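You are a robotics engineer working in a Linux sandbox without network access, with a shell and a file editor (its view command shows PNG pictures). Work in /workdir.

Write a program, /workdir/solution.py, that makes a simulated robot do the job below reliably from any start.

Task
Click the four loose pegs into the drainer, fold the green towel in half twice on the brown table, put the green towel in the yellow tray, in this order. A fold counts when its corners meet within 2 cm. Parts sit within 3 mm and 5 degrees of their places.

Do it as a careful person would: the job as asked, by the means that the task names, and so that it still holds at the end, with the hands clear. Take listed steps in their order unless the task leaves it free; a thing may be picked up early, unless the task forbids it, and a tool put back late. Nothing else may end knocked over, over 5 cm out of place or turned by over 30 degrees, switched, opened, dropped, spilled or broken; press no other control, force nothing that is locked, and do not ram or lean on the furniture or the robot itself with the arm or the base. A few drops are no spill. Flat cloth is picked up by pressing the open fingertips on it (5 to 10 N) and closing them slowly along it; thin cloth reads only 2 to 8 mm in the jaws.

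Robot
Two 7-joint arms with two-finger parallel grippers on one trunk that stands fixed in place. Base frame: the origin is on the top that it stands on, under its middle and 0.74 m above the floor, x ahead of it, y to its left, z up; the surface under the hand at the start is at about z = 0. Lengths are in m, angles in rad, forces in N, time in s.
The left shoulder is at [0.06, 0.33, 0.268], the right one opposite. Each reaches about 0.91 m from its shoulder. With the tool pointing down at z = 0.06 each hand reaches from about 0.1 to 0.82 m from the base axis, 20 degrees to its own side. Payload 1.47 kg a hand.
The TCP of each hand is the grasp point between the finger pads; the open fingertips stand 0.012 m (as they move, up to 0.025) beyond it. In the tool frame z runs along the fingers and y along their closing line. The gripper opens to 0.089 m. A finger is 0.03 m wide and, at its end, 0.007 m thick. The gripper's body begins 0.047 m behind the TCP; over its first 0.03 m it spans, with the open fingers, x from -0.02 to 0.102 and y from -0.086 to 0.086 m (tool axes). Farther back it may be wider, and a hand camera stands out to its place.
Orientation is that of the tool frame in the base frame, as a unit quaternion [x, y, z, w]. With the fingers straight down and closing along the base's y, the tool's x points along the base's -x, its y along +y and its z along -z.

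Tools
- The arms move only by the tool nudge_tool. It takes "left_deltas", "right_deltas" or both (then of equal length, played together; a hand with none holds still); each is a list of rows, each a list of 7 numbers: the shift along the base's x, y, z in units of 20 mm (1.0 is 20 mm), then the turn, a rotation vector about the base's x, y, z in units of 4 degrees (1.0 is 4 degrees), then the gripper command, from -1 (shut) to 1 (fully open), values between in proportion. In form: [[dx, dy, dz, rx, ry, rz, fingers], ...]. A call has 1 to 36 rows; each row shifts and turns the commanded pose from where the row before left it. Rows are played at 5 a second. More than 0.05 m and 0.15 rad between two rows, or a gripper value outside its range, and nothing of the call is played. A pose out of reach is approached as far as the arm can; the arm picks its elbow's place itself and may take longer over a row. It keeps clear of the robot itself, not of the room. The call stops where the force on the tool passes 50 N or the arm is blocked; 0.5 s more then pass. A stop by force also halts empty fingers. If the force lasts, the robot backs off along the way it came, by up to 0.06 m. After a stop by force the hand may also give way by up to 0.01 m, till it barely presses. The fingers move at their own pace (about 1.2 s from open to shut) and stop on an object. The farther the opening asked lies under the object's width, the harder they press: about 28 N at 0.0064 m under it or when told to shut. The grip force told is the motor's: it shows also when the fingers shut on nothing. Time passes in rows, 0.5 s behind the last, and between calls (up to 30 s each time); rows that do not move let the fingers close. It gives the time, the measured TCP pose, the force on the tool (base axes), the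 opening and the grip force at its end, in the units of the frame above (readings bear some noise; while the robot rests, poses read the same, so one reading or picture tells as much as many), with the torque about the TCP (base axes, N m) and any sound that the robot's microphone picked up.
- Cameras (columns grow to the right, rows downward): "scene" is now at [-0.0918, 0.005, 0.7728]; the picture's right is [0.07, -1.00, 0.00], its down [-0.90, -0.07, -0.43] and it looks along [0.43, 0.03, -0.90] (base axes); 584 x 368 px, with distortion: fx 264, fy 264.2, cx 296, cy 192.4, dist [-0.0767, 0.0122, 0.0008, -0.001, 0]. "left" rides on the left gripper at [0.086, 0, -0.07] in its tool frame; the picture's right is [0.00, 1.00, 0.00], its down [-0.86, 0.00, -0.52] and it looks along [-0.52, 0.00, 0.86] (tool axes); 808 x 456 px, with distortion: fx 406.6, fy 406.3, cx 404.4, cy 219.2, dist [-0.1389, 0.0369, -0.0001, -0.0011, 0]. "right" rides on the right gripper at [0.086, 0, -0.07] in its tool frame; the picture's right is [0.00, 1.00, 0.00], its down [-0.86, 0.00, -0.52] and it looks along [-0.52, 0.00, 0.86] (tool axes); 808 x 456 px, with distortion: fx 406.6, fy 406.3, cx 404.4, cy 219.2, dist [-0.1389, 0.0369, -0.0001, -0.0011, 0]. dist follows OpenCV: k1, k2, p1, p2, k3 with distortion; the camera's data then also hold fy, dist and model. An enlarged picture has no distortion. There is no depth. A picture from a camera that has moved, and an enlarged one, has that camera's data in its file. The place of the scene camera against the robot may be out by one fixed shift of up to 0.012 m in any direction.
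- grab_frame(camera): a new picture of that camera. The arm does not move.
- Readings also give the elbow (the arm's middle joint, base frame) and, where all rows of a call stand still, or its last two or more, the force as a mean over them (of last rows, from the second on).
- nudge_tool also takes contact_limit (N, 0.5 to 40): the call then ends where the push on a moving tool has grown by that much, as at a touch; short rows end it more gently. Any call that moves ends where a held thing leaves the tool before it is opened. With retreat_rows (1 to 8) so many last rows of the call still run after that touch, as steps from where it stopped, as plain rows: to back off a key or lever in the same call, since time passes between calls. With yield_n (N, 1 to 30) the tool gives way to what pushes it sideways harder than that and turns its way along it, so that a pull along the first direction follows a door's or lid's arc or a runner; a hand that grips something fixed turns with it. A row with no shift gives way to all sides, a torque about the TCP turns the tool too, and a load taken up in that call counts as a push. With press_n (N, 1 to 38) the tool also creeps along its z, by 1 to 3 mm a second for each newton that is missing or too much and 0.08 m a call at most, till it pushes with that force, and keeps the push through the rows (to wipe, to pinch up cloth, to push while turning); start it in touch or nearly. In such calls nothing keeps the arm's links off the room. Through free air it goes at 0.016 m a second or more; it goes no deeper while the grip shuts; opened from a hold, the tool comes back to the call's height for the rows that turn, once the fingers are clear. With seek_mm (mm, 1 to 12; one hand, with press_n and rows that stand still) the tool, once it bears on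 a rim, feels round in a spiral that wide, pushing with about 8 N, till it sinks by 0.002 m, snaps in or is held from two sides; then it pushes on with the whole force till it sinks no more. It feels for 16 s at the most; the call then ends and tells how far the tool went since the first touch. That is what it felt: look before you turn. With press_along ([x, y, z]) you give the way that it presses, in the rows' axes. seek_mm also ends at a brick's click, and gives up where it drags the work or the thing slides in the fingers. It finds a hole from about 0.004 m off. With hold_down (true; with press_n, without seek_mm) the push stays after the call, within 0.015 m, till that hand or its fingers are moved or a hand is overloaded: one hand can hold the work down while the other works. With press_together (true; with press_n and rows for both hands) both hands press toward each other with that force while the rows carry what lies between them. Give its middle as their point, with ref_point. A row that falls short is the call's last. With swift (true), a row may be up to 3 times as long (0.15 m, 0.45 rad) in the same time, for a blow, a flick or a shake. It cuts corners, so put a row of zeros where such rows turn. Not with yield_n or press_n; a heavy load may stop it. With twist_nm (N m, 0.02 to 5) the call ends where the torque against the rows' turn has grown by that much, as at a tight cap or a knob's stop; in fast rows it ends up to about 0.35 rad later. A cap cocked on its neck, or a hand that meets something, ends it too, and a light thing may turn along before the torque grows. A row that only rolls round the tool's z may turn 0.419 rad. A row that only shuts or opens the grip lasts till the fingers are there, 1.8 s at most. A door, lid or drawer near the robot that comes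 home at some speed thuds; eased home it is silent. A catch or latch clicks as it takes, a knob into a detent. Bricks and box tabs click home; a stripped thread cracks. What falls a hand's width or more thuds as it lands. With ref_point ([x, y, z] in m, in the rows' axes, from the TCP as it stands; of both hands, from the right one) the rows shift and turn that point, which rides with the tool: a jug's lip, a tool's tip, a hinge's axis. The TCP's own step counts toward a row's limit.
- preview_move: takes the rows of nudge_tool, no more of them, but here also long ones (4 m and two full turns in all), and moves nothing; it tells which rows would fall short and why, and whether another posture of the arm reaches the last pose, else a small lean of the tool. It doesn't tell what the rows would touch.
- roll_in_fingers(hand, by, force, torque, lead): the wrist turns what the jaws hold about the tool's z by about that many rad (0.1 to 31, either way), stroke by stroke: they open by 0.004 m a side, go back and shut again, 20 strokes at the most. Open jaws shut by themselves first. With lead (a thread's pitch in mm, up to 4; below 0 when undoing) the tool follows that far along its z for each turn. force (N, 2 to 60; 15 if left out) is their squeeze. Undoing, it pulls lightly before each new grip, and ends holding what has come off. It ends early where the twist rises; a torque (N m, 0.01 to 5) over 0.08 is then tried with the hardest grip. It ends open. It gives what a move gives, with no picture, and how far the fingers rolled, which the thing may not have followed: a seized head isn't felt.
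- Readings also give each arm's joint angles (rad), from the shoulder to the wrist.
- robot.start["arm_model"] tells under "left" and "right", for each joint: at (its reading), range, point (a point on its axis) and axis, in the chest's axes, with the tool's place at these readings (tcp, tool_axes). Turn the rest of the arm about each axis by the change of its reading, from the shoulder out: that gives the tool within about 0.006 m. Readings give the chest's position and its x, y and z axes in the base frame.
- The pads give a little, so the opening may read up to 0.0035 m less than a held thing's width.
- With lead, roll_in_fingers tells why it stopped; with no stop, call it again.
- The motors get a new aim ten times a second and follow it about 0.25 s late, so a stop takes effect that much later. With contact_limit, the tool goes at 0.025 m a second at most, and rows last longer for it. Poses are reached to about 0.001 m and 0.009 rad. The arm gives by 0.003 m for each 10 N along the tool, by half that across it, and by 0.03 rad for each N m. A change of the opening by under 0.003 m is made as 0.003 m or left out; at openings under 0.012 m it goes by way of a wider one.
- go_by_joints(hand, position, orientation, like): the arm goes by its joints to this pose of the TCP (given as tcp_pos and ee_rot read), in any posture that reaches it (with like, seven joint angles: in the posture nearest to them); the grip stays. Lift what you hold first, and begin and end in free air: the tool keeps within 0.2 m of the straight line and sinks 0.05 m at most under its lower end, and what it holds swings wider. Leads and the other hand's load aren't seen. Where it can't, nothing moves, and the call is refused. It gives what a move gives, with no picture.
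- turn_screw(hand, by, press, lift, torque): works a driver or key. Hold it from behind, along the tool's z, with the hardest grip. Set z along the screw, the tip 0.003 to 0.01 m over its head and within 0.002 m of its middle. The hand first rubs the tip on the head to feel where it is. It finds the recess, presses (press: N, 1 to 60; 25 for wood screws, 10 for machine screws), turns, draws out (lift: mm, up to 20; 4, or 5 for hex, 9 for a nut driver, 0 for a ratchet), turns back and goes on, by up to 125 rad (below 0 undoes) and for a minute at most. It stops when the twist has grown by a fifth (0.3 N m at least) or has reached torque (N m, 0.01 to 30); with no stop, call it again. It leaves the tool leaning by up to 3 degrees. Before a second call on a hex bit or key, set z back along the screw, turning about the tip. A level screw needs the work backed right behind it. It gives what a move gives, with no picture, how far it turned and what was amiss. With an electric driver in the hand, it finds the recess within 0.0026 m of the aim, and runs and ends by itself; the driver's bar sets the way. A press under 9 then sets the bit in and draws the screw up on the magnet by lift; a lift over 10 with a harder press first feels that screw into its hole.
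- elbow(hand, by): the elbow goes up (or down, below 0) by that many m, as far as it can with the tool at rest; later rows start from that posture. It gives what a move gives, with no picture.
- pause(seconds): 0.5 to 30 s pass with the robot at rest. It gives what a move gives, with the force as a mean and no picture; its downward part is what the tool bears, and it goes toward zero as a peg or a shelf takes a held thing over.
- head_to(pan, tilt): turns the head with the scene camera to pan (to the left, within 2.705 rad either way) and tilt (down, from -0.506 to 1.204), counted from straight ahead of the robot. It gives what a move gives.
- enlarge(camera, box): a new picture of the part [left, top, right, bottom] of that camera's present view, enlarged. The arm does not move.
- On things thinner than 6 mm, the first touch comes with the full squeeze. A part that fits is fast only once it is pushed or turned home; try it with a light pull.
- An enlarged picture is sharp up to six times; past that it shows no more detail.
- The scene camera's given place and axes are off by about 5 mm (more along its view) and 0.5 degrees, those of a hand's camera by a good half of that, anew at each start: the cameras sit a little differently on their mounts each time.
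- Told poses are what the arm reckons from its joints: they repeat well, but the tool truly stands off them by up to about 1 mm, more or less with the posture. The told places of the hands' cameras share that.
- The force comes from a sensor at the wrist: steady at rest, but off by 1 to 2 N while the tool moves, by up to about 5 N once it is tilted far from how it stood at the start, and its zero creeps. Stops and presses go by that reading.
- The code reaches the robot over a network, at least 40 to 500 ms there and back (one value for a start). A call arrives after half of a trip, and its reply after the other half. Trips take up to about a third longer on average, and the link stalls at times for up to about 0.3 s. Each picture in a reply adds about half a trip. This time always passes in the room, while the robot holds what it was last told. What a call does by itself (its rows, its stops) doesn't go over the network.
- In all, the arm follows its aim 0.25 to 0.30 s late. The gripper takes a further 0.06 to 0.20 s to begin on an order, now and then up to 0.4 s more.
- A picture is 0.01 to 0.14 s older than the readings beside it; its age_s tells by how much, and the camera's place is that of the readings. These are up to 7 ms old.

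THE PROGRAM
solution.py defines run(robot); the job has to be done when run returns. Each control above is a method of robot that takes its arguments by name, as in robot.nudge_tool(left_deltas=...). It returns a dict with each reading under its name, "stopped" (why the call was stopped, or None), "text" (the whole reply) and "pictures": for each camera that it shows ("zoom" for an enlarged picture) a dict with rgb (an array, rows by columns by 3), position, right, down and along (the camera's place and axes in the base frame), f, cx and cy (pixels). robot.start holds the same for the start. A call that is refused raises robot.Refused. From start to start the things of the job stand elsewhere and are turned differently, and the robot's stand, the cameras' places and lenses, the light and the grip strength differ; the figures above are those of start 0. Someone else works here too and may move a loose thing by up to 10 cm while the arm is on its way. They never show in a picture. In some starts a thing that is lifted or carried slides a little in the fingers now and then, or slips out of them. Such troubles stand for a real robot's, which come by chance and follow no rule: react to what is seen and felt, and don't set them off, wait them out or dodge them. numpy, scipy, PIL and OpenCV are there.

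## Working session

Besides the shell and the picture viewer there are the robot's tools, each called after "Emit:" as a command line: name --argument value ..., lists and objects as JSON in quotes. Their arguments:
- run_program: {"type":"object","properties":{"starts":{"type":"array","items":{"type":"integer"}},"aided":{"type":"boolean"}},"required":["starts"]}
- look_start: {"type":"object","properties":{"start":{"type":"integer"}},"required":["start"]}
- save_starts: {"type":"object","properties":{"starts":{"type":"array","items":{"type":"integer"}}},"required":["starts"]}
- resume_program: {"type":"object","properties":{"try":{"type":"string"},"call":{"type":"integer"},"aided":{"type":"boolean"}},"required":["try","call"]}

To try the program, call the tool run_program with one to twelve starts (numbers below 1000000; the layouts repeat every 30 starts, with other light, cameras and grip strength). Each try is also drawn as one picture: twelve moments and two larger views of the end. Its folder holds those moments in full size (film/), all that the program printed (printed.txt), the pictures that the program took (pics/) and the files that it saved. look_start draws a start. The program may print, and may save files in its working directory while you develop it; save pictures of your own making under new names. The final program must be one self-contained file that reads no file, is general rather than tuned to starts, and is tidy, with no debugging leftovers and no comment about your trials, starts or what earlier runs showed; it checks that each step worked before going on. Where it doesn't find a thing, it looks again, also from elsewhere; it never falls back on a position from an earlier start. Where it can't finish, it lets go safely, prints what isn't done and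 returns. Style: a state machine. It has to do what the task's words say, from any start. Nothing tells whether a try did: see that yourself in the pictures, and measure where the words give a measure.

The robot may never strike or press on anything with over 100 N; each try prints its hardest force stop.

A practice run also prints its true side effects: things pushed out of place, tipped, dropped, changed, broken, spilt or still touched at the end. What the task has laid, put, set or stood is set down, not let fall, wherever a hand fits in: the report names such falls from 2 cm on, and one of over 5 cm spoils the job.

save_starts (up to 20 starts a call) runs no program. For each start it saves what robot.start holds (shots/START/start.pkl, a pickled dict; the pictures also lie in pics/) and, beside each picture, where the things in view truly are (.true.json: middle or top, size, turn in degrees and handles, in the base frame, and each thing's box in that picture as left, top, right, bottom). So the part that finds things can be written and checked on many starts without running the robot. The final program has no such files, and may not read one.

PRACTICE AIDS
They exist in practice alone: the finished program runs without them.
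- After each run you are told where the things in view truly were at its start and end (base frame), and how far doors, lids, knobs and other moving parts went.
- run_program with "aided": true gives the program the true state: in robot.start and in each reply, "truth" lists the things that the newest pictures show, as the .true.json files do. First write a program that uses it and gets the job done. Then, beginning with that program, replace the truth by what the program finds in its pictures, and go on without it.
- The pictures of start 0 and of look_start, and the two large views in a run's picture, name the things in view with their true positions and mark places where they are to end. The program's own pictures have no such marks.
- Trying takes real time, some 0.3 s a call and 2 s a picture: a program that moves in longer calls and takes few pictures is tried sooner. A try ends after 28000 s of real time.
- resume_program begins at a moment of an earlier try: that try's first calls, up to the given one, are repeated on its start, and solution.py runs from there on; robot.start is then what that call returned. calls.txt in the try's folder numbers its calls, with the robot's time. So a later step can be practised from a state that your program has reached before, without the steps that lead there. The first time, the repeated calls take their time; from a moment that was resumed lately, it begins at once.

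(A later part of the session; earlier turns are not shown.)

```bash
cd /workdir; cat src/60_spread.py
```

```text
# ---------------------------------------------------------------- the job: spreading the towel
WORKTOP = ((-0.05, -0.75), (0.66, 0.75))
HOVER_Z = 0.12
HANDS_APART = 0.235         # the room that one hand needs beside the other
ASTRIDE = 0.044             # the opening from which a ridge is pinched up
NEARLY_SHUT = 0.007         # the opening at which the outer layers of a bunch can still slide out
ONE_LAYER = (0.0018, 0.003)     # the openings that a ridge of one layer gives
# Trailing the towel from one hand: from the patch's middle toward the hand's own side, and the height.
LANE = ((-0.21, 0.46), (0.06, 0.33), (0.245, 0.19))
# Trailing the towel from both hands: ahead of the patch's far edge, and above the height where it touches down.
SPREADING = ((0.09, 0.02), (0.0, -0.03), (-0.13, -0.11), (-0.18, -0.15), (-0.2, -0.18))


class Spreader(RoomMaker):
    """The states that get the crumpled towel flat, by moving one hand after the other to its free corners."""

    def __init__(self, robot):
        super().__init__(robot)
        self.holder = None                              # the hand that took the towel last
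        self.facing = dict.fromkeys(HANDS, True)        # whether a hand's camera is on the towel's side of its grip
        self.on_hem = dict.fromkeys(HANDS, False)       # whether a hand holds one layer at a short edge

    def turned(self, hand, turn):
        """The azimuth at which a hand's ridge points toward the other hand, as far as turn allows."""
        return -SIDE[hand] * turn if self.facing[hand] else SIDE[hand] * np.pi / 2

    def abreast(self, ahead, span, z):
        """Both hands side by side, turned toward each other as far as there is room between them."""
        turn = np.interp(span, (0.17, 0.26), (0, np.pi / 2))
        ahead = min(ahead, 0.52 - self.far)
        poses = {hand: easy(hand, self.spot(ahead, SIDE[hand] * span / 2, z), self.turned(hand, turn)) for hand in HANDS}
        return {hand: pose._replace(p=pose.p - at(TIPS * pose.lean, 0.0)) for hand, pose in poses.items()}

    def together(self, *stages, **options):
        self.arms.raise_elbows()
        return self.arms.travel({hand: [stage[hand] for stage in stages] for hand in HANDS}, **options)

    def span(self):
        return distance(*(self.arms.place(hand) for hand in HANDS))

    def zoom_in(self, low, high):
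        """The towel within these bounds, as the head sees it."""
        bounds = at(list(itertools.product(*zip(low, high))), 0.0)
        cloth = Cloth(self.arms.enlarge("scene", self.head_view, bounds, 4), low, high)
        note_truth(self.arms)
        return cloth

    def from_above(self, hand, middle=None):
        """The towel round a place, or on the patch, as an empty hand sees it from high above."""
        middle = self.spot(-0.11, 0.0, 0.0)[:2] if middle is None else middle
        place = np.array([np.clip(middle[0] + 0.12, 0.3, 0.48), middle[1] + 0.07 * SIDE[hand], 0.4])
        self.move_over({hand: Pose(place - at(0.2 * easy(hand, place).lean, 0.0), 0.0)})
        front = self.table.centre[0] + TABLE_SIZE[0] / 2
        cloth = Cloth(self.arms.look(hand), middle - (0.3, 0.36), (min(middle[0] + 0.26, front + 0.02), middle[1] + 0.36))
        note_truth(self.arms)
        return cloth

    def find_towel(self):
        """The towel wherever on the table it lies: found by the head or by looking round, then seen from above."""
        self.park(*HANDS)
        cloth = self.zoom_in(*WORKTOP)
        if cloth.area < 0.004:
            cloth = max((Cloth(view, *WORKTOP, 0.003) for view in self.look_round()), key=lambda seen: seen.area)
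            self.park(*HANDS)
        if cloth.area >= 0.004:
            middle = (cloth.outline.min(0) + cloth.outline.max(0)) / 2
            cloth = self.from_above("left" if middle[1] > 0 else "right", middle)
            self.park(*HANDS)
        if cloth.area < 0.004:
            raise Setback("the towel was not found")
        return cloth

    # pinching
    def hand_fits(self, hand, xy, az, opening):
        """Whether the hand can stand on the table there."""
        frame, other = Box(xy, az, None), self.arms.pose(OTHER[hand])
        body = frame.place([(0.105, 0.025), (0.105, -0.025), (0.0, 0.07), (0.0, -0.07), (-0.04, 0.0)])
        tips = frame.place(list(itertools.product((-0.016, 0.016), np.linspace(-1, 1, 15) * (opening / 2 + 0.008))))
        return (0.215 < distance(xy, BASE[hand]) < 0.70 and abs(wrap(az - radial(hand, xy))) < np.radians(160)
                and self.has_room(body) and MAST.outside(body).min() > 0.02
                and np.linalg.norm(body - other.p[:2], axis=1).min() > (0.11 if other.p[2] < 0.15 else 0.08)
                and np.linalg.norm(body - BASE[OTHER[hand]], axis=1).min() > 0.11
                and self.table.outside(tips).max() < 0.012 and np.abs(self.tray.outside(tips) + 0.002).min() > 0.004
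                and min(box.outside(tips).min() for box in (self.block, self.drainer)) > 0.002)

    def ridge_pose(self, hand, ridge):
        """The hand astride a ridge, its camera on the towel's side if there is room; None if it does not fit."""
        return next((Pose(at(ridge.xy, TIPS), az) for az in (ridge.az, ridge.az + np.pi)
                     if self.hand_fits(hand, ridge.xy, az, ASTRIDE)), None)

    def holds(self, hand):
        return self.arms.asked[hand] < 0.02 and self.arms.opening(hand) > 0.0012

    def check_holds(self, *hands):
        if not all(self.holds(hand) for hand in hands):
            raise Slipped("the towel slipped out")

    def let_go(self, *hands):
        self.arms.grip({hand: ASTRIDE for hand in hands})

    def touch_down(self, hand, pose, opening):
        self.arms.go(hand, raised(hand, pose, 0.09), pose._replace(p=at(pose.p, 0.05)), step=0.03, opening=opening)
        self.arms.go(hand, pose._replace(p=at(pose.p, 0.012)), contact_limit=4, slack=0.02)

    def nip(self, poses, opening=ASTRIDE):
        """Presses the open fingertips on the cloth and closes them slowly; tells whether they all hold it."""
        arms = self.arms
        for hand, pose in poses.items():
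            self.touch_down(hand, pose, opening)
        felt = [arms.place(h)[2] for h in poses]
        arms.ease_fingers(dict.fromkeys(poses, np.zeros(2)), [*np.arange(opening, 0.0115, -0.004), NEARLY_SHUT],
                          press_n=10, press_along=[0, 0, -1])
        felt += [arms.opening(h) for h in poses]
        for rise in (0.004, 0.03, 0.04):
            with contextlib.suppress(Slipped):
                arms.travel({hand: [arms.shifted(hand, rise * UP)] for hand in poses}, step=0.02, slack=0.02)
            felt += [arms.opening(h) for h in poses]
            if len(poses) > 1 or all(arms.opening(hand) < NEARLY_SHUT + 0.001 for hand in poses):
                break
        arms.grip(dict.fromkeys(poses, 0.0))
        note("nipped", list(poses), felt, "w", [arms.opening(h) for h in poses], [arms.place(h) for h in poses])
        return all(arms.opening(hand) > ONE_LAYER[0] for hand in poses)

    def pinch(self, hand, cloth, corner):
        """Pinches the towel near a corner after a close look at it, wider after a miss; tells whether it holds."""
        arms = self.arms
        for opening in (ASTRIDE, ASTRIDE + 0.008, ASTRIDE + 0.016):
            pose = self.ridge_pose(hand, cloth.ridge(corner))
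            if pose is None:
                break
            if distance(arms.place(hand)[:2], pose.p[:2]) > 0.05:
                self.move_over({hand: pose})
            arms.go(hand, raised(hand, pose, HOVER_Z), opening=opening, slack=0.02)
            cloth = cloth_near(arms.look(hand), corner.tip, 0.11)
            near = [c for c in cloth.corners() if distance(c.tip, corner.tip) < 0.045 and abs(wrap(c.inward - corner.inward)) < 1]
            corner = min(near, key=lambda c: distance(c.tip, corner.tip) + 0.01 * c.angle, default=None)
            ridge = corner and cloth.ridge(corner)
            note("corner", hand, corner and tuple(corner), ridge and tuple(ridge), true_near(corner))
            pose = ridge and self.ridge_pose(hand, ridge)
            if pose is None or not arms.reachable({hand: [raised(hand, pose, 0.08), pose]}):
                break
            if self.nip({hand: pose}, opening):
                self.holder, self.facing[hand] = hand, pose.az == ridge.az
                self.on_hem[hand] = ridge.on_hem and arms.opening(hand) < ONE_LAYER[1]
                return True
            self.let_go(hand)
        self.park(hand)
        return False

    def ear(self, cloth, picker, held):
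        """The free corner, within the picker's reach, that a long edge lying on top joins to the place held; or None."""
        ears = []
        for corner in cloth.corners():
            ridge = cloth.hem_ridge(corner)
            if ridge and SIDE[picker] * (ridge.xy[1] - held[1]) > 0.18 and self.ridge_pose(picker, ridge):
                line = Box((ridge.xy + held) / 2, heading(held - ridge.xy), np.array([distance(ridge.xy, held), 0.09]))
                run, agreement = cloth.stripe_run(line)
                joined_up, aim = agreement * np.cos(2 * (run - line.yaw)), abs(wrap(ridge.az - line.yaw))
                note("ear", picker, corner.tip, line.size[0], joined_up, aim, true_near(corner))
                if 0.27 < line.size[0] < 0.39 and joined_up > 0.45 and aim < 0.35:
                    ears.append((joined_up - aim - 0.2 * corner.angle, corner))
        return max(ears, key=lambda ear: ear[0])[1] if ears else None

    def second_corner(self, cloth, picker, ridge):
        """Another free corner on the picker's side of a ridge, not on the same short edge; or None."""
        for corner in cloth.corners():
            other = cloth.hem_ridge(corner)
            if (other and SIDE[picker] * (other.xy[1] - ridge.xy[1]) > 0.05 and abs(wrap(other.az - ridge.az)) > 1
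                    and SIDE[picker] * (corner.tip[1] - self.mid) > HANDS_APART - PATCH[1] / 2
                    and self.ridge_pose(picker, other)):
                return corner
        return None

    # states
    def take_corner(self, cloth):
        """Takes the towel, as it lies, by two free corners if it can, else by one corner, an end or its middle."""
        arms, choices = self.arms, []
        for corner, hand in itertools.product(cloth.corners(), HANDS):
            ridge = cloth.ridge(corner)
            if self.ridge_pose(hand, ridge):
                ear = self.ear(cloth, OTHER[hand], ridge.xy) if ridge.on_hem else None
                second = ear or (self.second_corner(cloth, OTHER[hand], ridge) if ridge.on_hem else None)
                merit = (3 + 8 * (corner.tip[0] - self.far) + bool(ear) + 1.5 * bool(second) if ridge.on_hem
                         else 4 * distance(corner.tip, cloth.outline.mean(0)))
                choices.append((merit - 0.15 * corner.angle + 3 * SIDE[hand] * self.mid - 0.3 * distance(corner.tip, BASE[hand]),
                                hand, corner, second, bool(ear)))
        for _, hand, corner, second, long_edge in sorted(choices, key=lambda choice: -choice[0])[:4]:
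            if not self.pinch(hand, cloth, corner):
                continue
            if not (second and self.on_hem[hand]):
                return self.take_tail
            aside = HANDS_APART - SIDE[hand] * (arms.place(hand)[1] - second.tip[1])
            note("second", second.tip, long_edge, aside)
            if aside > 0:
                arms.go(hand, arms.shifted(hand, aside * np.array([-0.4, SIDE[hand], 0.0])), step=0.02, slack=0.02)
            if not self.pinch(OTHER[hand], cloth, second):
                return self.take_tail
            if long_edge:
                self.on_hem = dict.fromkeys(HANDS, False)
            return self.open_up
        return self.take_middle(cloth)

    def take_middle(self, cloth):
        depth = cv2.distanceTransform(cloth.mask, cv2.DIST_L2, 3)
        for xy, hand in itertools.product(cloth.grid.place(peaks(depth, 10, 6)), HANDS):
            pose = self.ridge_pose(hand, Ridge(xy, radial(hand, xy), False))
            if pose:
                self.move_over({hand: pose})
                if self.nip({hand: pose}, ASTRIDE + 0.016):
                    self.holder, self.facing[hand], self.on_hem[hand] = hand, True, False
                    return self.take_tail
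                self.let_go(hand)
                self.park(hand)
        raise Setback("the towel could not be pinched")

    def in_lane(self, hand, along, z, turn=np.pi / 4):
        """A pose over the lane that crosses the patch toward the hand's own side, where the other hand reaches."""
        along = min(along, 0.485 - SIDE[hand] * self.mid)
        place = self.spot(-0.15, along * SIDE[hand], z)
        place[1] = np.clip(place[1], BASE[hand][1] - 0.66, BASE[hand][1] + 0.66)
        return easy(hand, place, self.turned(hand, turn))

    def draw_out(self, turn=np.pi / 4):
        """Lifts the towel by the one hand that holds it, and trails it on to the table along that hand's lane."""
        arms, hand = self.arms, self.holder
        self.park(OTHER[hand])
        start, lane = arms.pose(hand), [self.in_lane(hand, *point, turn) for point in LANE]
        arms.go(hand, easy(hand, at(start.p + (lane[0].p - start.p) / 3, max(start.p[2], 0.38)), start.az), step=0.025)
        self.check_holds(hand)
        arms.raise_elbows()
        arms.swing_to(hand, lane[0], step=0.03, slack=0.03)
        arms.raise_elbows()
        arms.go(hand, *lane[1:], step=0.03)

    def take_tail(self):
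        """The hanging towel ends in one of its corners: trails that on to the table and pinches it."""
        holder, picker = self.holder, OTHER[self.holder]
        for turn in np.radians([45, 80]):
            self.draw_out(turn)
            self.check_holds(holder)
            cloth = self.from_above(picker)
            ends = sorted(((SIDE[holder] * corner.tip[1] + 0.02 * corner.angle - 0.05 * cloth.ridge(corner).on_hem, corner)
                           for corner in cloth.corners()), key=lambda end: end[0])
            if any(self.pinch(picker, cloth, corner) for rank, corner in ends[:3] if rank < ends[0][0] + 0.07):
                return self.open_up
            note("no tail")
        raise Setback("the towel's tail could not be pinched")

    def trail(self, span):
        """Lets the towel down from both hands, drawing it toward the robot so that nothing is tucked under."""
        hang = np.interp(span, (0.17, 0.28), (0.335, 0.228))
        self.together(self.abreast(-0.03, span, hang + 0.07), self.abreast(SPREADING[0][0], span, hang + 0.055), step=0.03)
        self.together(*(self.abreast(ahead, span, hang + rise) for ahead, rise in SPREADING), step=0.022, slack=0.02)

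    def open_up(self):
        """Draws the towel taut between both hands and trails it on to the patch.

        Held by opposite corners it then lies double, and the upper half's stripes lead to the hand that stays."""
        self.together(self.abreast(-0.06, np.clip(self.span(), 0.18, 0.26), 0.33), step=0.03)
        self.together(self.abreast(-0.06, 0.42, 0.33), contact_limit=2)
        note("stretch", self.span(), [self.arms.opening(h) for h in HANDS], self.facing, self.on_hem)
        self.check_holds(*HANDS)
        self.trail(self.span() - 0.008)
        self.check_holds(*HANDS)
        cloth = self.zoom_in(self.spot(-0.31, -0.29, 0.0)[:2], self.spot(0.1, 0.29, 0.0)[:2])
        run, _ = cloth.stripe_run(Box(self.spot(-0.12, 0.0, 0.0)[:2], 0.0, np.array([0.14, 0.3])))
        self.holder = "left" if run > np.pi / 2 else "right"
        note("tilt", np.degrees(run) - 90)
        if abs(run - np.pi / 2) > 0.1 and self.on_hem[self.holder]:
            return self.take_ear
        self.let_go(*HANDS)
        return self.size_up

    def take_ear(self):
        """The other hand moves to the free corner that shares a long edge with the holder's."""
        holder, picker = self.holder, OTHER[self.holder]
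        self.let_go(picker)
        cloth = self.from_above(picker)
        ear = self.ear(cloth, picker, self.arms.place(holder)[:2])
        if ear and self.pinch(picker, cloth, ear):
            self.on_hem[holder] = False
            return self.open_up
        self.let_go(holder)
        return self.size_up
```

```bash
cd /workdir; cat src/65_fold.py
```

```text
# ---------------------------------------------------------------- the job: folding the towel
LAID_Z = 0.036
# From a hanging fold's touch-down to its place: the share of the way that is left, and the share of the height.
TRAILING = ((1.0, 1.0), (0.72, 0.82), (0.42, 0.52), (0.15, 0.16), (0.0, 0.0))
# The once folded towel's end is laid well over the tray's rim, then drawn back until it no longer droops.
LAID_OVER, OVERHANG = 0.028, 0.0115
END_GRIP = 0.05             # where that end is taken, from its corners
END_OPENING, END_LEAN = 0.036, np.radians(47)
STAYS = 0.155               # this much of the towel stays on the table, which brings the second fold just over the rim


def trailing(end, back, hang, drag):
    """Places for a hand that lays what hangs from it down behind itself."""
    run, top = hang - TIPS + drag, hang + 0.004
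    return [at(end + run * back, top + 0.04), *(at(end + left * run * back, LAID_Z + high * (top - LAID_Z))
                                                for left, high in TRAILING)]


def pad_at(place, az, lean, toward, opening):
    """The pose that has the tip of the lower pad at that place, the fingers slanting toward a direction."""
    back, upper = at(-np.sin(lean) * toward, np.cos(lean)), at(np.cos(lean) * toward, np.sin(lean))
    reach = np.interp(opening, (0.0, 0.045, MAX_OPENING), (TIPS, 0.0215, 0.012))
    return Pose(place + reach * back + opening / 2 * upper, az, lean * toward)


class Folder(Spreader):
    """The states that fold the towel twice and lay it in the tray."""

    def look_down(self, hand, xy, az):
        above = easy(hand, at(xy, 0.17), az)
        if distance(self.arms.place(hand), above.p) > 0.04:
            self.move_over({hand: above})
        self.arms.go(hand, above, opening=ASTRIDE, slack=0.02)
        return self.arms.look(hand)

    def astride_middle(self, hand, edge):
        """The hand on the towel's middle line at the short edge on its side; None unless that edge lies straight."""
        inward, along = -SIDE[hand] * direction(edge.yaw), across(direction(edge.yaw))
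        corner = edge.centre - edge.size[0] / 2 * inward
        cloth = cloth_near(self.look_down(hand, corner + 0.11 * along, heading(inward)), corner + 0.11 * along, 0.2)
        corner = corner + (cloth.edge(corner, inward, along, (0.03, 0.08)) + FRINGE) * along
        if np.isnan(corner).any():
            return None
        middle, runs = TOWEL[1] / 2, np.arange(0.03, 0.3, 0.002)
        inside = cloth.edge(corner, along, inward, (middle - 0.02, middle + 0.02), 0.035)
        stripe = cloth.stripe(corner + 0.01 * inward, along, inward, middle - 0.025, middle + 0.02)
        depth = runs[np.argmin(cloth.profile(cloth.mask, corner, along, inward, runs, (0.03, 0.045, 0.06)) > 0.5)]
        note("end", hand, corner, "stripe", stripe, "depth", depth, "inside", inside)
        if not (abs(stripe - middle) < 0.011 and depth > 0.212 and np.isfinite(inside)):
            return None
        xy = corner + stripe_side(middle, stripe) * along + (inside + HEM_INSIDE) * inward
        return Pose(at(xy, TIPS), heading(inward)) if self.hand_fits(hand, xy, heading(inward), ASTRIDE) else None

    def size_up(self):
        """Looks at how the towel lies. If it is flat, both hands take its middle line; else it is spread further."""
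        cloth = self.find_towel()
        patch = Grid(self.spot(-0.2, -0.19, 0.0)[:2], self.spot(0.0, 0.19, 0.0)[:2], 0.005)
        if cloth.view.sample(yellowness(cloth.view), patch.level(TRAY_RIM)).mean() > 0.03:
            raise Setback("the tray stands on the towel's patch")
        edge = cloth.far_edge()
        note("edge", tuple(edge), cloth.area)
        if abs(edge.size[0] - TOWEL[0]) < 0.025 and edge.size[1] > 0.25 and cloth.area > 0.068:
            self.slide_tray(self.tray_aside)
            poses = {hand: self.astride_middle(hand, edge) for hand in HANDS}
            if all(poses.values()):
                if self.nip(poses):
                    return self.fold_once
                self.let_go(*HANDS)
                return self.size_up
            self.park(*HANDS)
        return self.take_corner(cloth)

    def fold_once(self):
        """Lifts the towel by its middle line and trails it down double, one end on the tray's rim."""
        arms, side = self.arms, SIDE[self.tray_hand]
        half = np.array([0.0, self.span() / 2 + 0.0015, 0.0])
        self.together({hand: easy(hand, at(arms.place(hand), 0.18), arms.pose(hand).az) for hand in HANDS}, step=0.015)
        arms.look("left")
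        end = self.tray.centre - (0.05, side * (TRAY_SIZE[0] / 2 - LAID_OVER + HEM_INSIDE + half[1]))
        way = [{hand: easy(hand, place + SIDE[hand] * half + (hand == self.tray_hand) * 0.02 * UP, -SIDE[hand] * np.pi / 2)
                for hand in HANDS} for place in trailing(end, direction(0.0), TOWEL[1] / 2 + 0.013, 0.055)]
        way = [{hand: pose._replace(p=pose.p - at(TIPS * pose.lean, 0.0)) for hand, pose in stage.items()} for stage in way]
        self.together(way[0], step=0.02)
        self.check_holds(*HANDS)
        self.together(*way[1:], step=0.012)
        self.check_holds(*HANDS)
        return self.draw_back

    def leave_fold(self, hand):
        """Opens a hand away from the fold that it holds, and lifts it off."""
        self.arms.ease_fingers({hand: direction(0.0)}, np.linspace(0.005, 0.054, 8))
        self.arms.go(hand, self.arms.shifted(hand, 0.05 * UP), step=0.025)

    def draw_back(self):
        """The hand at the towel's other end draws it back until a finger fits under the end on the rim."""
        arms, hand, puller = self.arms, self.tray_hand, OTHER[self.tray_hand]
        toward, corner = np.array([0.0, SIDE[puller]]), arms.place(hand)[:2] + (TOWEL[1] / 2, 0.0)
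        self.leave_fold(hand)
        excess = 0.01
        for _ in range(4):
            arms.go(puller, arms.shifted(puller, at(excess * toward, 0.0)), step=0.005)
            excess = self.end_on_rim(corner, toward, END_GRIP, TRAY_RIM + 0.003)[2] - OVERHANG
            note_truth(arms)
            if excess < 0.0025:
                break
        self.leave_fold(puller)
        return self.fold_twice

    def lying_box(self):
        """The rectangle of the folded towel's part that lies flat on the table, pointing away from the tray."""
        cloth = self.from_above(self.tray_hand, self.spot(-0.11, 0.1 * SIDE[self.tray_hand], 0.0)[:2])
        part = self.tray.outside(cloth.outline) > 0.05
        box = cloth.box(part if part.any() else slice(None), np.pi / 2)
        note("box", tuple(box))
        width = np.median(cloth.profile(cloth.mask, box.centre, direction(box.yaw), across(direction(box.yaw)),
                                        np.linspace(-0.4, 0.4, 9) * box.size[0], np.arange(-0.15, 0.15, 0.001))) * 0.3
        note("width", width)
        if not 0.0 < width - TOWEL[1] / 2 < 0.022:
            raise Setback("the towel did not fold as it should")
        return box._replace(yaw=box.yaw - np.pi * (self.tray_hand == "left"))

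    def find_end(self, hand, corner, inward, beside, z):
        """The place on an end of the folded towel, at height z, that lies that far beside the corner at its far edge."""
        along = across(inward) * -np.sign(across(inward)[0])
        view = self.look_down(hand, corner + 0.04 * along + 0.02 * inward, heading(-along))
        side, end = (cloth_near(view, corner, 0.15, height) for height in (z / 2, z))
        corner = corner + (side.edge(corner, inward, along, (0.015, 0.055), 0.035) + FRINGE + beside) * along
        place = corner + (end.edge(corner, along, inward, (-0.035, 0.015), 0.04) + FRINGE) * inward
        note("end", hand, place)
        if np.isnan(place).any():
            raise Setback("the folded towel's end was not found")
        return place

    def rim_under(self, place, toward, beside=0.0):
        """Where the line through a place leaves the tray in that direction; it may pass that far beside the tray."""
        points = place + np.arange(-0.45, 0.1, 0.0005)[:, None] * toward
        inside = points[self.tray._replace(size=TRAY_SIZE + (0.0, 2 * beside)).outside(points) < 0]
        if not len(inside):
            raise Setback("the towel does not lie in line with the tray")
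        return inside[-1]

    def end_on_rim(self, near, toward, beside, height):
        """A place on the end that overhangs the rim, beside the corner near; the rim's place there; the overhang."""
        end = self.find_end(self.tray_hand, self.rim_under(near, toward, 0.02) - 0.015 * toward, toward, beside, height)
        rim = self.rim_under(end, toward)
        note("overhang", (rim - end) @ toward)
        if not 0.003 < (rim - end) @ toward < 0.04:
            raise Setback("the towel's end does not lie on the tray's rim")
        return end, rim, (rim - end) @ toward

    def find_overhang(self, beside, height):
        """The end and the rim as end_on_rim gives them, and the way along the towel."""
        self.park(OTHER[self.tray_hand])
        box = self.lying_box()
        toward = direction(box.yaw)
        corner = box.centre + box.size[1] / 2 * SIDE[self.tray_hand] * across(toward)
        return *self.end_on_rim(corner, toward, beside, height)[:2], toward

    def take_end(self, rim, toward):
        """Slips the lower finger under the end that overhangs the rim, and closes on it while lifting it."""
        arms, hand = self.arms, self.tray_hand
        start, az = rim - 0.006 * toward, heading(SIDE[hand] * across(toward))
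        arms.go(hand, *(pad_at(at(start - 0.04 * toward, z), az, END_LEAN, toward, END_OPENING) for z in (0.08, 0.0135)),
                step=0.025, opening=END_OPENING)
        arms.go(hand, pad_at(at(start, 0.0135), az, END_LEAN, toward, END_OPENING), step=0.008)
        arms.look(hand)
        arms.steer(hand, [(pad_at(at(start + 0.004 * share ** 3 * toward, 0.0135 + 0.014 * share), az, END_LEAN, toward, width), width)
                          for share, width in zip(np.linspace(0, 1, 9)[1:], np.linspace(END_OPENING, NEARLY_SHUT, 9)[1:])])
        arms.grip({hand: 0.0})
        note("end held", arms.opening(hand))
        arms.look(hand); note_truth(arms)
        self.check_holds(hand)

    def fold_twice(self):
        """Draws the towel over the rim by half, and turns that half back over on to the other end."""
        arms, hand = self.arms, self.tray_hand
        end, rim, toward = self.find_overhang(END_GRIP, TRAY_RIM + 0.003)
        self.take_end(rim, toward)
        az, depth = heading(SIDE[hand] * across(toward)), distance(end, rim)
        corner = rim + STAYS * toward + END_GRIP * SIDE[hand] * across(toward)
        pull = 0.197 - depth
        for _ in range(3):
            arms.go(hand, pad_at(at(rim - 0.9 * pull * toward, 0.026 + 0.42 * pull), az, np.radians(35), toward, 0.003), step=0.012)
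            goal = self.find_end(OTHER[hand], corner, -toward, END_GRIP, 0.003)
            excess = (goal - rim) @ toward - STAYS
            note("excess", excess); note_truth(arms)
            if excess < 0.004:
                break
            pull += 0.6 * excess
        self.park(OTHER[hand])
        arms.look(hand)
        self.check_holds(hand)
        toward = unit(goal - rim)
        az, last = heading(SIDE[hand] * across(toward)), np.radians(20)
        stop = goal - (depth + 0.007) * toward
        hinge, radius = at(goal - 0.166 * toward, 0.025), TOWEL[0] / 2 - depth - 0.005
        way = [pad_at(hinge + radius * at(-np.sin(lean) * toward, np.cos(lean)), az, 0.55 * lean, toward, 0.003)
               for lean in np.radians([40, 20, 0, -20])] + [pad_at(at(stop, 0.024), az, -last, toward, 0.003)]
        arms.go(hand, *way, step=0.015)
        arms.look(hand); note_truth(arms)
        self.check_holds(hand)
        arms.grip({hand: 0.014})
        arms.go(hand, arms.shifted(hand, at(0.03 * toward, 0.0)), arms.shifted(hand, at(0.04 * toward, 0.03)), step=0.008)
        arms.look(hand); note_truth(arms)
        return self.carry

    def carry(self):
        """Takes the folded towel by its last fold and draws it over the rim into the tray."""
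        arms, hand = self.arms, self.tray_hand
        end, rim, toward = self.find_overhang(TOWEL[1] / 4, TRAY_RIM + 0.008)
        self.take_end(rim, toward)
        arms.go(hand, arms.shifted(hand, 0.008 * UP))
        back = direction(self.tray.yaw) * np.sign(direction(self.tray.yaw) @ toward)
        az, depth = heading(SIDE[hand] * across(back)), distance(end, rim)
        way = [pad_at(at(self.tray.centre + run * back, z), az, np.radians(lean), back, 0.005)
               for run, z, lean in ((0.06, 0.036, 40), (-0.03, 0.03, 40), (depth - 0.09, 0.014, 30))]
        arms.go(hand, *way, step=0.012)
        arms.look(hand); note_truth(arms)
        self.check_holds(hand)
        arms.steer(hand, [(pad_at(at(self.tray.centre + (depth - 0.09) * back, 0.014), az, np.radians(30), back, width), width)
                          for width in (0.012, 0.02, 0.028)])
        arms.go(hand, arms.shifted(hand, at(-0.014 * back, 0.006)), arms.shifted(hand, at(-0.035 * back, 0.06)), step=0.008)
        return self.check_towel

    def check_towel(self):
        """Looks whether the towel lies in the tray, and has the size that two good folds give."""
        arms, hand = self.arms, self.tray_hand
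        view = self.look_at_tray()
        cloth = cloth_near(view, self.tray.centre, 0.24, TRAY_FLOOR + 0.005)
        box = cloth.box(slice(None), self.tray.yaw)
        note("packet", tuple(box), cloth.area, self.tray.outside(cloth.outline).max()); note_truth(self.arms)
        if cloth.area < 0.015 or self.tray.outside(cloth.outline).max() > 0.005:
            raise Setback("the towel does not lie in the tray")
        outward = unit((1.0, -SIDE[hand]))
        stack = cloth.outline[np.argmax(cloth.outline @ outward)]
        self.look_down(hand, stack - (0.07, 0.0), 0.0)
        low = Pose(at(stack - 0.1 * outward, 0.075), heading(-outward))
        self.move_over({hand: low}, MAX_OPENING)
        arms.go(hand, low, step=0.03)
        arms.look(hand)
        if (np.abs(box.size - 2 * FRINGE - TOWEL / 2) > 0.02).any():
            raise Setback("the towel in the tray is not neatly folded")
        return self.towel_done

    def put_down(self):
        """After a setback: takes empty hands out of the way, lays down the towel if it is held, and lets go."""
        arms = self.arms
        holding = [hand for hand in HANDS if self.holds(hand)]
        for hand in HANDS:
            if hand not in holding:
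                self.let_go(hand)
                arms.go(hand, arms.shifted(hand, (0.0, 0.04 * SIDE[hand] * (self.span() < 0.2), 0.03)), slack=1.0)
                self.park(hand)
        if len(holding) == 2 and any(arms.place(hand)[2] > 0.13 for hand in holding):
            self.trail(min(self.span(), 0.34))
        elif len(holding) == 1 and arms.place(holding[0])[2] > 0.06:
            self.holder = holding[0]
            self.draw_out()
            arms.go(self.holder, self.in_lane(self.holder, 0.15, 0.05), step=0.03)
        self.let_go(*HANDS)
        return self.make_room
```

```bash
cd /workdir; python dev/build.py dev/rec.py dev/x_cloth.py; echo "DEAF=0.3; TIME_LIMIT=760" >> solution.py; cat src/90_run.py src/58_room.py src/50_job.py src/40_towel.py
```

```text
# ---------------------------------------------------------------- the state machine
TIME_LIMIT, SETBACK_LIMIT = 2400.0, 14


class Job(PegWorker, Folder):
    """Each state is a method that does one step, checks it and returns the next state."""

    def __init__(self, robot):
        super().__init__(robot)
        self.undone = ["the pegs are not all clicked into the drainer", "the towel does not lie folded twice in the tray"]
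        self.recovery = self.begin      # the state that follows a setback
        self.setbacks = 0

    def count_sockets(self):
        self.recovery = self.clear_peg_hand
        return super().count_sockets()

    def pegs_done(self):
        self.undone.pop(0)
        self.recovery = self.put_down
        return self.make_room

    def towel_done(self):
        self.undone.pop(0)
        self.recovery, self.setbacks = self.tidy_up, SETBACK_LIMIT - 2
        return self.tidy_up

    def tidy_up(self):
        """Slides the tray back to where it stood, a little short of the arm's base, and takes the hands away."""
        if self.tray_home:
            home = self.tray_home
            self.slide_tray(home._replace(centre=home.centre + 0.01 * unit(home.centre - BASE[self.tray_hand])))
        self.park(*HANDS)
        return None

    def give_up(self):
        """Sets down what is held and clears away as far as that can be done."""
        set_down = self.put_peg_back if len(self.undone) == 2 and self.holds_peg() else self.put_down
        for step in (set_down, self.tidy_up):
            try:
                step()
            except Setback as setback:
                print("while clearing away:", setback)

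    def work(self, state):
        start = self.arms.reading["t"]
        while state:
            self.trace(state)
            try:
                state = state()
            except Setback as setback:
                print("setback:", setback)
                note("SETBACK", setback)
                self.setbacks += 1
                state = self.recovery
            late = state == self.size_up and self.arms.reading["t"] > start + TIME_LIMIT
            if late or self.setbacks > SETBACK_LIMIT:
                state = self.give_up()
        print("not done: " + "; ".join(self.undone) if self.undone else "done")


def run(robot):
    job = Job(robot)
    job.work(job.begin)
# ---------------------------------------------------------------- the job: room for the towel
CLEAR_Z = 0.24                      # from this height on a hand may move freely over the drainer's pegs
PATCH = np.array([0.28, 0.45])      # the free table that the towel needs
TRAY_ASIDE = 0.36                   # from the patch's middle to the tray's, which then lies lengthwise beside it
RIM_GRIP_Z, RIM_OPENING = 0.036, 0.026
MAST = Box(np.zeros(2), 0.0, np.array([0.15, 0.08]))


def spread_over(box):
    return box.place(box.size * np.array(list(itertools.product(np.linspace(-0.5, 0.5, 13), repeat=2))))


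def tray_way(start, goal):
    """The tray's places from start to goal; it turns while it is farthest from the arms' bases."""
    bend = (goal.centre[0], start.centre[1]) if goal.centre[0] > start.centre[0] else (start.centre[0], goal.centre[1])
    stops = np.array([(*start.centre, start.yaw), (*bend, min(start, goal, key=lambda box: box.centre[0]).yaw),
                      (*goal.centre, goal.yaw)])
    places = np.array([np.interp(np.linspace(0, 2, 13), range(3), part) for part in stops.T]).T
    return [Box(place[:2], place[2], TRAY_SIZE) for place in places]


def turned_like(box, other):
    """The same rectangle, its yaw counted within a quarter turn of another's."""
    return box._replace(yaw=other.yaw + wrap(2 * (box.yaw - other.yaw)) / 2)


class RoomMaker(Worker):
    """Chooses a free patch of table for the towel; slides the tray next to it and, later, back."""

    def __init__(self, robot):
        super().__init__(robot)
        self.far, self.mid = 0.44, 0.0      # the middle of the patch's far edge
        self.tray_home = self.tray_aside = None

    def spot(self, ahead, left, z):
        """A place counted from the middle of the patch's far edge."""
        return np.array([self.far + ahead, self.mid + left, z])

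    def move_over(self, goals, opening=None):
        """Takes empty hands over everything on the table to poses or, where these are low, to above them."""
        arms = self.arms
        goals = {hand: easy(hand, at(goal.p, max(goal.p[2], CLEAR_Z)), goal.az) for hand, goal in goals.items()}
        lifts = {hand: [easy(hand, at(arms.place(hand), CLEAR_Z), arms.pose(hand).az)]
                 for hand in goals if arms.place(hand)[2] < CLEAR_Z - 0.01}
        if lifts:
            arms.raise_elbows()
            arms.travel(lifts, slack=0.02)
        for hand, goal in goals.items():
            if distance(arms.place(hand), goal.p) > 0.01 or abs(wrap(arms.pose(hand).az - goal.az)) > 0.05:
                arms.take_posture(hand, goal)
            if opening is not None and arms.asked[hand] != opening:
                arms.grip({hand: opening})

    def park(self, *hands):
        """Takes empty hands up and out of the head's view of the patch."""
        self.move_over({hand: Pose(np.array([0.36, SIDE[hand] * max(SIDE[hand] * self.mid + 0.38, 0.22), 0.26]), 0.0)
                        for hand in hands})

    @property
    def tray_hand(self):
        return "left" if self.tray.centre[1] > self.drainer.centre[1] else "right"

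    def has_room(self, points):
        """Whether parts of a low hand may be there: clear of the drainer's pegs and of walls behind the table."""
        return (self.drainer._replace(size=RACK_SIZE).outside(points).min() > 0 and points[:, 0].max() < 0.59
                and np.abs(points[:, 1] - self.table.centre[1]).max() < TABLE_SIZE[1] / 2 + 0.05)

    def choose_patch(self):
        side, front = SIDE[self.tray_hand], self.table.centre[0] + TABLE_SIZE[0] / 2
        self.far = min(front - 0.025, 0.46)
        fixed = np.concatenate([spread_over(box) for box in (self.drainer, self.block)])
        plans = []
        for mid in np.arange(-0.33, 0.335, 0.005):
            patch = Box(np.array([self.far - 0.11, mid]), 0.0, PATCH)
            tray = turned_like(Box(np.array([self.far - 0.092, mid + side * TRAY_ASIDE]), np.pi / 2, TRAY_SIZE), self.tray)
            if (side * (mid - self.drainer.centre[1]) > 0 and patch.outside(fixed).min() > 0
                    and self.table.outside(spread_over(tray)).max() < 0.005):
                elbow_room = min(patch.outside(spread_over(self.drainer)).min(), 0.02)
                plans.append((abs(mid) + 0.3 * distance(tray.centre, self.tray.centre) - 3 * elbow_room, mid, tray))
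        if not plans:
            raise Setback("there is no room for the towel")
        _, self.mid, self.tray_aside = min(plans, key=lambda plan: plan[0])
        note("plan", self.far, self.mid, "tray", tuple(self.tray), "->", self.tray_aside.centre)

    def look_at_tray(self):
        """Finds the tray afresh with the hand's camera; gives the view."""
        hand = self.tray_hand
        for outward in (0.08, 0.14):
            place = self.tray.centre + outward * direction(radial(hand, self.tray.centre))
            place[1] = np.clip(place[1], *(self.table.centre[1] + np.array([-0.55, 0.55])))
            self.move_over({hand: easy(hand, at(place, 0.33))}, MAX_OPENING)
            view = self.arms.look(hand)
            tray = find_tray([view], self.table)
            if tray:
                self.tray = turned_like(tray, self.tray)
                return view
        raise Setback("the tray is no longer where it was")

    def rim_grip(self, way, towel):
        """The hand's poses along the tray's way, holding the rim where the towel is not in the way."""
        hand, grips = self.tray_hand, []
        for axis, sign, share, turn in itertools.product((0, 1), (-1, 1), (-0.25, 0.0, 0.25), (-1, 1)):
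            poses = [Pose(at(tray.place((TRAY_SIZE - 0.004) * np.roll((sign / 2, share), axis)), RIM_GRIP_Z),
                          tray.yaw + (axis + turn) * np.pi / 2) for tray in way]
            reaches = [distance(pose.p[:2], BASE[hand]) for pose in poses]
            twist = max(abs(wrap(pose.az - radial(hand, pose.p))) for pose in poses)
            ends = [Box(pose.p[:2], pose.az, None).place([(0.105, 0.0), (0.0, 0.07), (0.0, -0.07)]) for pose in poses]
            if 0.225 < min(reaches) and max(reaches) < 0.66 and twist < 2.4 and self.has_room(np.concatenate(ends)):
                xy = poses[0].p[:2]
                free = np.linalg.norm(towel.outline - xy, axis=1).min() * (-1 if towel.covers(xy) else 1)
                grips.append((min(free, 0.04) - 0.01 * abs(share) - 0.002 * twist, poses))
        if not grips:
            raise Setback("the tray's rim cannot be reached")
        return max(grips, key=lambda grip: grip[0])[1]

    def slide_tray(self, goal):
        """Takes the tray by its rim and slides it to the goal, unless it stands there."""
        arms, hand = self.arms, self.tray_hand
        for _ in range(3):
            view = self.look_at_tray()
            self.tray_home = self.tray_home or self.tray
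            note("tray now", self.tray.centre - goal.centre, self.tray.yaw - goal.yaw)
            if distance(self.tray.centre, goal.centre) < 0.012 and abs(self.tray.yaw - goal.yaw) < 0.06:
                return
            towel = Cloth(view, self.tray.centre - 0.24, self.tray.centre + 0.24, 0.002, z=0.012)
            first, *way = self.rim_grip(tray_way(self.tray, goal), towel)
            self.move_over({hand: first})
            arms.go(hand, raised(hand, first, 0.13), first._replace(p=at(first.p, 0.06)), opening=RIM_OPENING)
            if not arms.go(hand, first, contact_limit=5):
                arms.grip({hand: 0.0})
                note("rim", first.p, first.az, arms.opening(hand), arms.force(hand))
                if 0.0005 < arms.opening(hand) < 0.008:
                    arms.go(hand, *(pose._replace(p=pose.p + 0.001 * UP) for pose in way), step=0.012)
                    self.tray = goal
                arms.grip({hand: RIM_OPENING})
            arms.go(hand, arms.shifted(hand, 0.1 * UP), step=0.03)
        raise Setback("the tray did not follow")

    def make_room(self):
        self.choose_patch()
        self.park(OTHER[self.tray_hand])
        self.slide_tray(self.tray_aside)
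        return self.size_up
# ---------------------------------------------------------------- the job: looking round
def lookout(hand, x=0.42, y=0.28):
    return Pose(np.array([x, y * SIDE[hand], 0.38]), 0.0, np.radians([12, 0]))


class Worker:
    """What all states share: the arms, what has been found, and looking round."""

    def __init__(self, robot):
        self.arms = Arms(robot)
        self.table = self.tray = self.drainer = self.block = self.head_view = None
        self.calibrated = set()

    def begin(self):
        for hand in sorted(HANDS, key=lambda hand: -abs(self.arms.place(hand)[1])):
            self.arms.take_posture(hand, lookout(hand))
        self.arms.call("head_to", pan=0.0, tilt=1.12)
        return self.survey

    def calibrated_look(self, hand):
        """A picture with the fingers open, which also tells how the camera sits if that isn't known yet."""
        arms = self.arms
        picture = arms.picture(hand)
        mount = None if hand in self.calibrated else find_mount(View(picture))
        if mount is not None:
            arms.mount[hand] = mount
            self.calibrated.add(hand)
        return hand_view(picture, arms.place(hand), arms.mount[hand])

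    def look_round(self, x=0.42, y=0.28):
        """Pictures of the whole table from both hands, with open and with shut fingers, and from the head."""
        arms = self.arms
        for hand in HANDS:
            if distance(arms.place(hand), lookout(hand, x, y).p) > 0.01 or arms.opening(hand) < 0.085:
                arms.swing_to(hand, lookout(hand, x, y), opening=MAX_OPENING)
        arms.grip({hand: MAX_OPENING for hand in HANDS})
        views = [self.calibrated_look(hand) for hand in HANDS]
        arms.grip({hand: 0.012 for hand in HANDS})
        return views + [arms.look(camera) for camera in (*HANDS, "scene")]

    def note_drainer(self, drainer):
        """Keeps the drainer's pose, its sockets numbered as before."""
        if self.drainer is not None and abs(wrap(drainer.yaw - self.drainer.yaw)) > np.pi / 2:
            drainer = drainer._replace(yaw=drainer.yaw + np.pi)
        self.drainer = drainer

    def survey_things(self):
        """Finds the table and what stands on it, looking again from elsewhere if something is missed."""
        for spot in ((0.42, 0.28), (0.36, 0.17), (0.40, 0.38)):
            views = self.look_round(*spot)
            self.table = self.table or find_table(views)
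            tray, drainer = find_tray(views, self.table), find_drainer(views[:-1], self.table)
            if tray and drainer:
                self.tray, self.head_view = tray, views[-1]
                self.note_drainer(drainer)
                return views
        raise Setback("the tray or the drainer was not found")
# ---------------------------------------------------------------- seeing the towel
TOWEL = np.array([0.37, 0.272])
STRIPE_PITCH, STRIPE_WIDTH = 0.068, 0.010       # the pale stripes run along the towel's length
FRINGE = 0.0025                                 # the towel looks this much larger all round
# A pinch leaves a crease, and one near a corner would make the corner stand up. So the towel is
# taken by a ridge that meets a short edge this far from the corner, or that points at the corner.
HEM_ALONG, HEM_INSIDE, NOSE_INSIDE = 0.054, 0.016, 0.045
Corner = namedtuple("Corner", "tip inward angle")
Ridge = namedtuple("Ridge", "xy az on_hem")     # az: from the ridge's outer end into the cloth


def disc(radius):
    cells = int(round(radius))
    return cv2.getStructuringElement(cv2.MORPH_ELLIPSE, (2 * cells + 1, 2 * cells + 1))


def stripe_side(guess, middle):
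    """The place nearest to a guess that lies within the stripe with that middle."""
    return np.clip(guess, middle - STRIPE_WIDTH / 2, middle + STRIPE_WIDTH / 2)


class Cloth:
    """The towel's outline on the table as one view shows it: its green, and the pale stripes next to that."""

    def __init__(self, view, low, high, step=0.0015, z=0.002):
        self.view = view
        self.grid = grid = Grid(low, high, step)
        pixels = view.project(grid.level(z))
        self.seen = view.shows(pixels, 1)
        red, green, blue = (sample(plane, pixels) for plane in view.colours)
        tint = (green - red) / (green + red + 10)
        core = (tint > 0.06) & (green > 1.08 * blue) & (green > 22)
        core = cv2.morphologyEx(core.astype(np.uint8), cv2.MORPH_OPEN, disc(0.002 / step))
        beyond = cv2.distanceTransform(1 - core, cv2.DIST_L2, 3) * step
        wood = tint[(beyond < 0.06) & (tint < -0.06) & (blue > 0.35 * green)]
        pale = (tint > (0.52 * np.median(wood) if wood.size else -0.06)) & (blue > 0.52 * green) & (green > 45)
        mask = (core | (pale & (beyond < 0.016))).astype(np.uint8)
        mask = cv2.morphologyEx(cv2.morphologyEx(mask, cv2.MORPH_CLOSE, disc(0.002 / step)), cv2.MORPH_OPEN, disc(1))
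        outline = max(cv2.findContours(mask, cv2.RETR_EXTERNAL, cv2.CHAIN_APPROX_NONE)[0], key=cv2.contourArea,
                      default=np.zeros((1, 1, 2), np.int32))
        self.mask = cv2.drawContours(np.zeros_like(mask), [outline], 0, 1, cv2.FILLED)
        plain = np.median(tint[core > 0]) if core.any() else 1.0
        self.stripes = (np.clip(1.4 - 2 * tint / plain, 0, 1) * self.mask).astype(np.float32)
        self.cells = outline[:, 0]
        self.outline = grid.place(self.cells)
        self.true_edge = ndimage.binary_erosion(self.seen, iterations=3)[self.cells[:, 1], self.cells[:, 0]]
        self.area = self.mask.sum() * step ** 2

    def covers(self, xy):
        return sample(self.mask, self.grid.cell(xy)) > 0

    def box(self, part, yaw):
        """The smallest rectangle round a part of the outline, its first side the one that is nearer to that yaw."""
        centre, size, angle = cv2.minAreaRect(self.outline[part].astype(np.float32))
        quarters = int(np.round((yaw - np.radians(angle)) / (np.pi / 2)))
        return Box(np.array(centre), np.radians(angle + 90 * quarters), np.roll(size, quarters))

    def corners(self, radius=0.03, widest=np.radians(150)):
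        """The outline's corners, the sharpest first."""
        kernel = disc(radius / self.grid.step).astype(np.float32)
        offsets = np.arange(len(kernel), dtype=np.float32) - len(kernel) // 2
        columns, rows = self.cells.T

        def summed(weights, image):
            return cv2.filter2D(image.astype(np.float32), -1, weights, borderType=cv2.BORDER_CONSTANT)[rows, columns]

        angles = 2 * np.pi * summed(kernel / kernel.sum(), self.mask | ~self.seen)
        inward = np.arctan2(summed(kernel * offsets[:, None], self.mask), summed(kernel * offsets, self.mask))
        found = []
        for k in np.argsort(angles)[:np.sum(angles < widest)]:
            near = np.linalg.norm(self.outline - self.outline[k], axis=1) < 0.6 * radius
            if angles[k] <= angles[near].min() and not near[found].any():
                found.append(k)
        return [Corner(self.outline[k], float(inward[k]), float(angles[k])) for k in found]

    def far_edge(self):
        """The straight edge that faces away from the robot, as a Box that points left; no length if there is none."""
        rows = self.mask.any(1)
        far = np.stack([np.where(self.mask, self.grid.xy[..., 0], -1.0).max(1), self.grid.xy[:, 0, 1]], 1)[rows]
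        yaws = np.radians(np.arange(68, 112.1, 0.5))
        depths = across(direction(yaws)) @ far.T
        on_edge = np.abs(depths - np.median(depths, 1, keepdims=True)) < 0.005
        points = far[on_edge[on_edge.sum(1).argmax()]]
        if len(points) < 10:
            return Box(far.mean(0), np.pi / 2, np.zeros(2))
        frame = Box(points.mean(0), np.pi / 2 - np.arctan(np.polyfit(points[:, 1], points[:, 0], 1)[0]), None)
        runs, depths = frame.local(self.outline).T
        runs = runs[depths < 0.09]
        return Box(frame.place(((runs.min() + runs.max()) / 2, 0.0)), frame.yaw,
                   np.array([np.ptp(runs), len(points) * self.grid.step / np.sin(frame.yaw)]))

    def edge(self, start, along, inward, band, reach=0.025):
        """How far inward of a line the outline runs, over a band along the line; nan if it isn't seen there."""
        points = self.outline[self.true_edge] - start
        run, depth = points @ along, points @ inward
        depth = depth[(run > band[0]) & (run < band[1]) & (np.abs(depth) < reach)]
        return float(np.median(depth)) if len(depth) * self.grid.step > 0.4 * (band[1] - band[0]) else np.nan

    def profile(self, image, start, along, inward, runs, depths):
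        """For each run along a line: a map's mean over the depths inward of it."""
        places = start + np.asarray(runs)[:, None, None] * along + np.asarray(depths)[:, None] * inward
        return sample(image.astype(np.float32), self.grid.cell(places)).mean(1)

    def stripe(self, start, along, inward, low, high):
        """How far along a short edge a stripe meets it, between low and high; nan if none does."""
        runs = np.arange(low, high, 0.001)
        pale = ndimage.uniform_filter1d(self.profile(self.stripes, start, along, inward, runs,
                                                     np.linspace(0.006, 0.036, 11)), 5)
        band = (np.abs(runs - runs[pale.argmax()]) < STRIPE_WIDTH) & (pale > 0.5 * pale.max())
        return float(runs[band].mean()) if pale.max() > 0.6 else np.nan

    def stripe_run(self, within=None):
        """The stripes' direction (in a Box, if one is given), and from 0 to 1 how well they agree on it."""
        pale = cv2.GaussianBlur(self.stripes, (0, 0), 0.002 / self.grid.step)
        inside = cv2.erode(self.mask, disc(0.006 / self.grid.step)) > 0
        if within is not None:
            inside &= within.outside(self.grid.xy) < 0
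        doubled = -(cv2.Sobel(pale, -1, 1, 0) + 1j * cv2.Sobel(pale, -1, 0, 1))[inside] ** 2
        return float(np.angle(doubled.sum()) / 2 % np.pi), float(np.abs(doubled.sum()) / (np.abs(doubled).sum() + 1e-9))

    def hem_ridge(self, corner):
        """The ridge on a corner's short edge, if that lies flat and free up to its first stripe; else None."""
        index = np.linalg.norm(self.outline - corner.tip, axis=1).argmin()
        runs = np.arange(-0.04, 0.09, 0.001)
        for way in (1, -1):
            points = self.outline[(index + way * np.arange(1 + len(self.outline) // 2)) % len(self.outline)]
            away = np.maximum.accumulate(np.linalg.norm(points - points[0], axis=1))
            part = points[(away > 0.022) & (away < 0.078)]
            if len(part) < 10:
                continue
            _, spreads, (along, _) = np.linalg.svd(part - part.mean(0), full_matrices=False)
            along = along * np.sign(along @ (part[-1] - points[0]))
            inward = across(along) * np.sign(across(along) @ direction(corner.inward))
            start = part.mean(0) + along * ((points[0] - part.mean(0)) @ along)
            stripe = self.stripe(start, along, inward, 0.03, 0.088)
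            between = (runs > stripe - 0.045) & (runs < stripe - 0.012)
            pale, covered = (self.profile(image, start, along, inward, runs, np.linspace(low, 0.038, 9))
                             for image, low in ((self.stripes, 0.006), (self.mask, 0.028)))
            if (between.any() and spreads[1] / np.sqrt(len(part)) < 0.002 and pale[between].mean() < 0.2
                    and covered[between].min() > 0.5):
                long_edge = stripe_side(runs[covered > 0.5][0] + FRINGE + STRIPE_PITCH, stripe) - STRIPE_PITCH
                return Ridge(start + (long_edge + HEM_ALONG) * along + HEM_INSIDE * inward, heading(inward), True)
        return None

    def nose_ridge(self, corner):
        """A ridge that points at a corner, in the middle of the cloth behind it."""
        offsets = self.grid.xy[self.mask > 0] - corner.tip
        behind = offsets[np.abs(np.linalg.norm(offsets, axis=1) - NOSE_INSIDE) < 0.01]
        inward = unit(behind.mean(0)) if len(behind) else direction(corner.inward)
        return Ridge(corner.tip + NOSE_INSIDE * inward, heading(inward), False)

    def ridge(self, corner):
        return self.hem_ridge(corner) or self.nose_ridge(corner)


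def cloth_near(view, xy, reach, z=0.002):
    """The towel round a place in a close view, taken to lie at that height."""
    return Cloth(view, xy - reach, xy + reach, 0.001, z)
```

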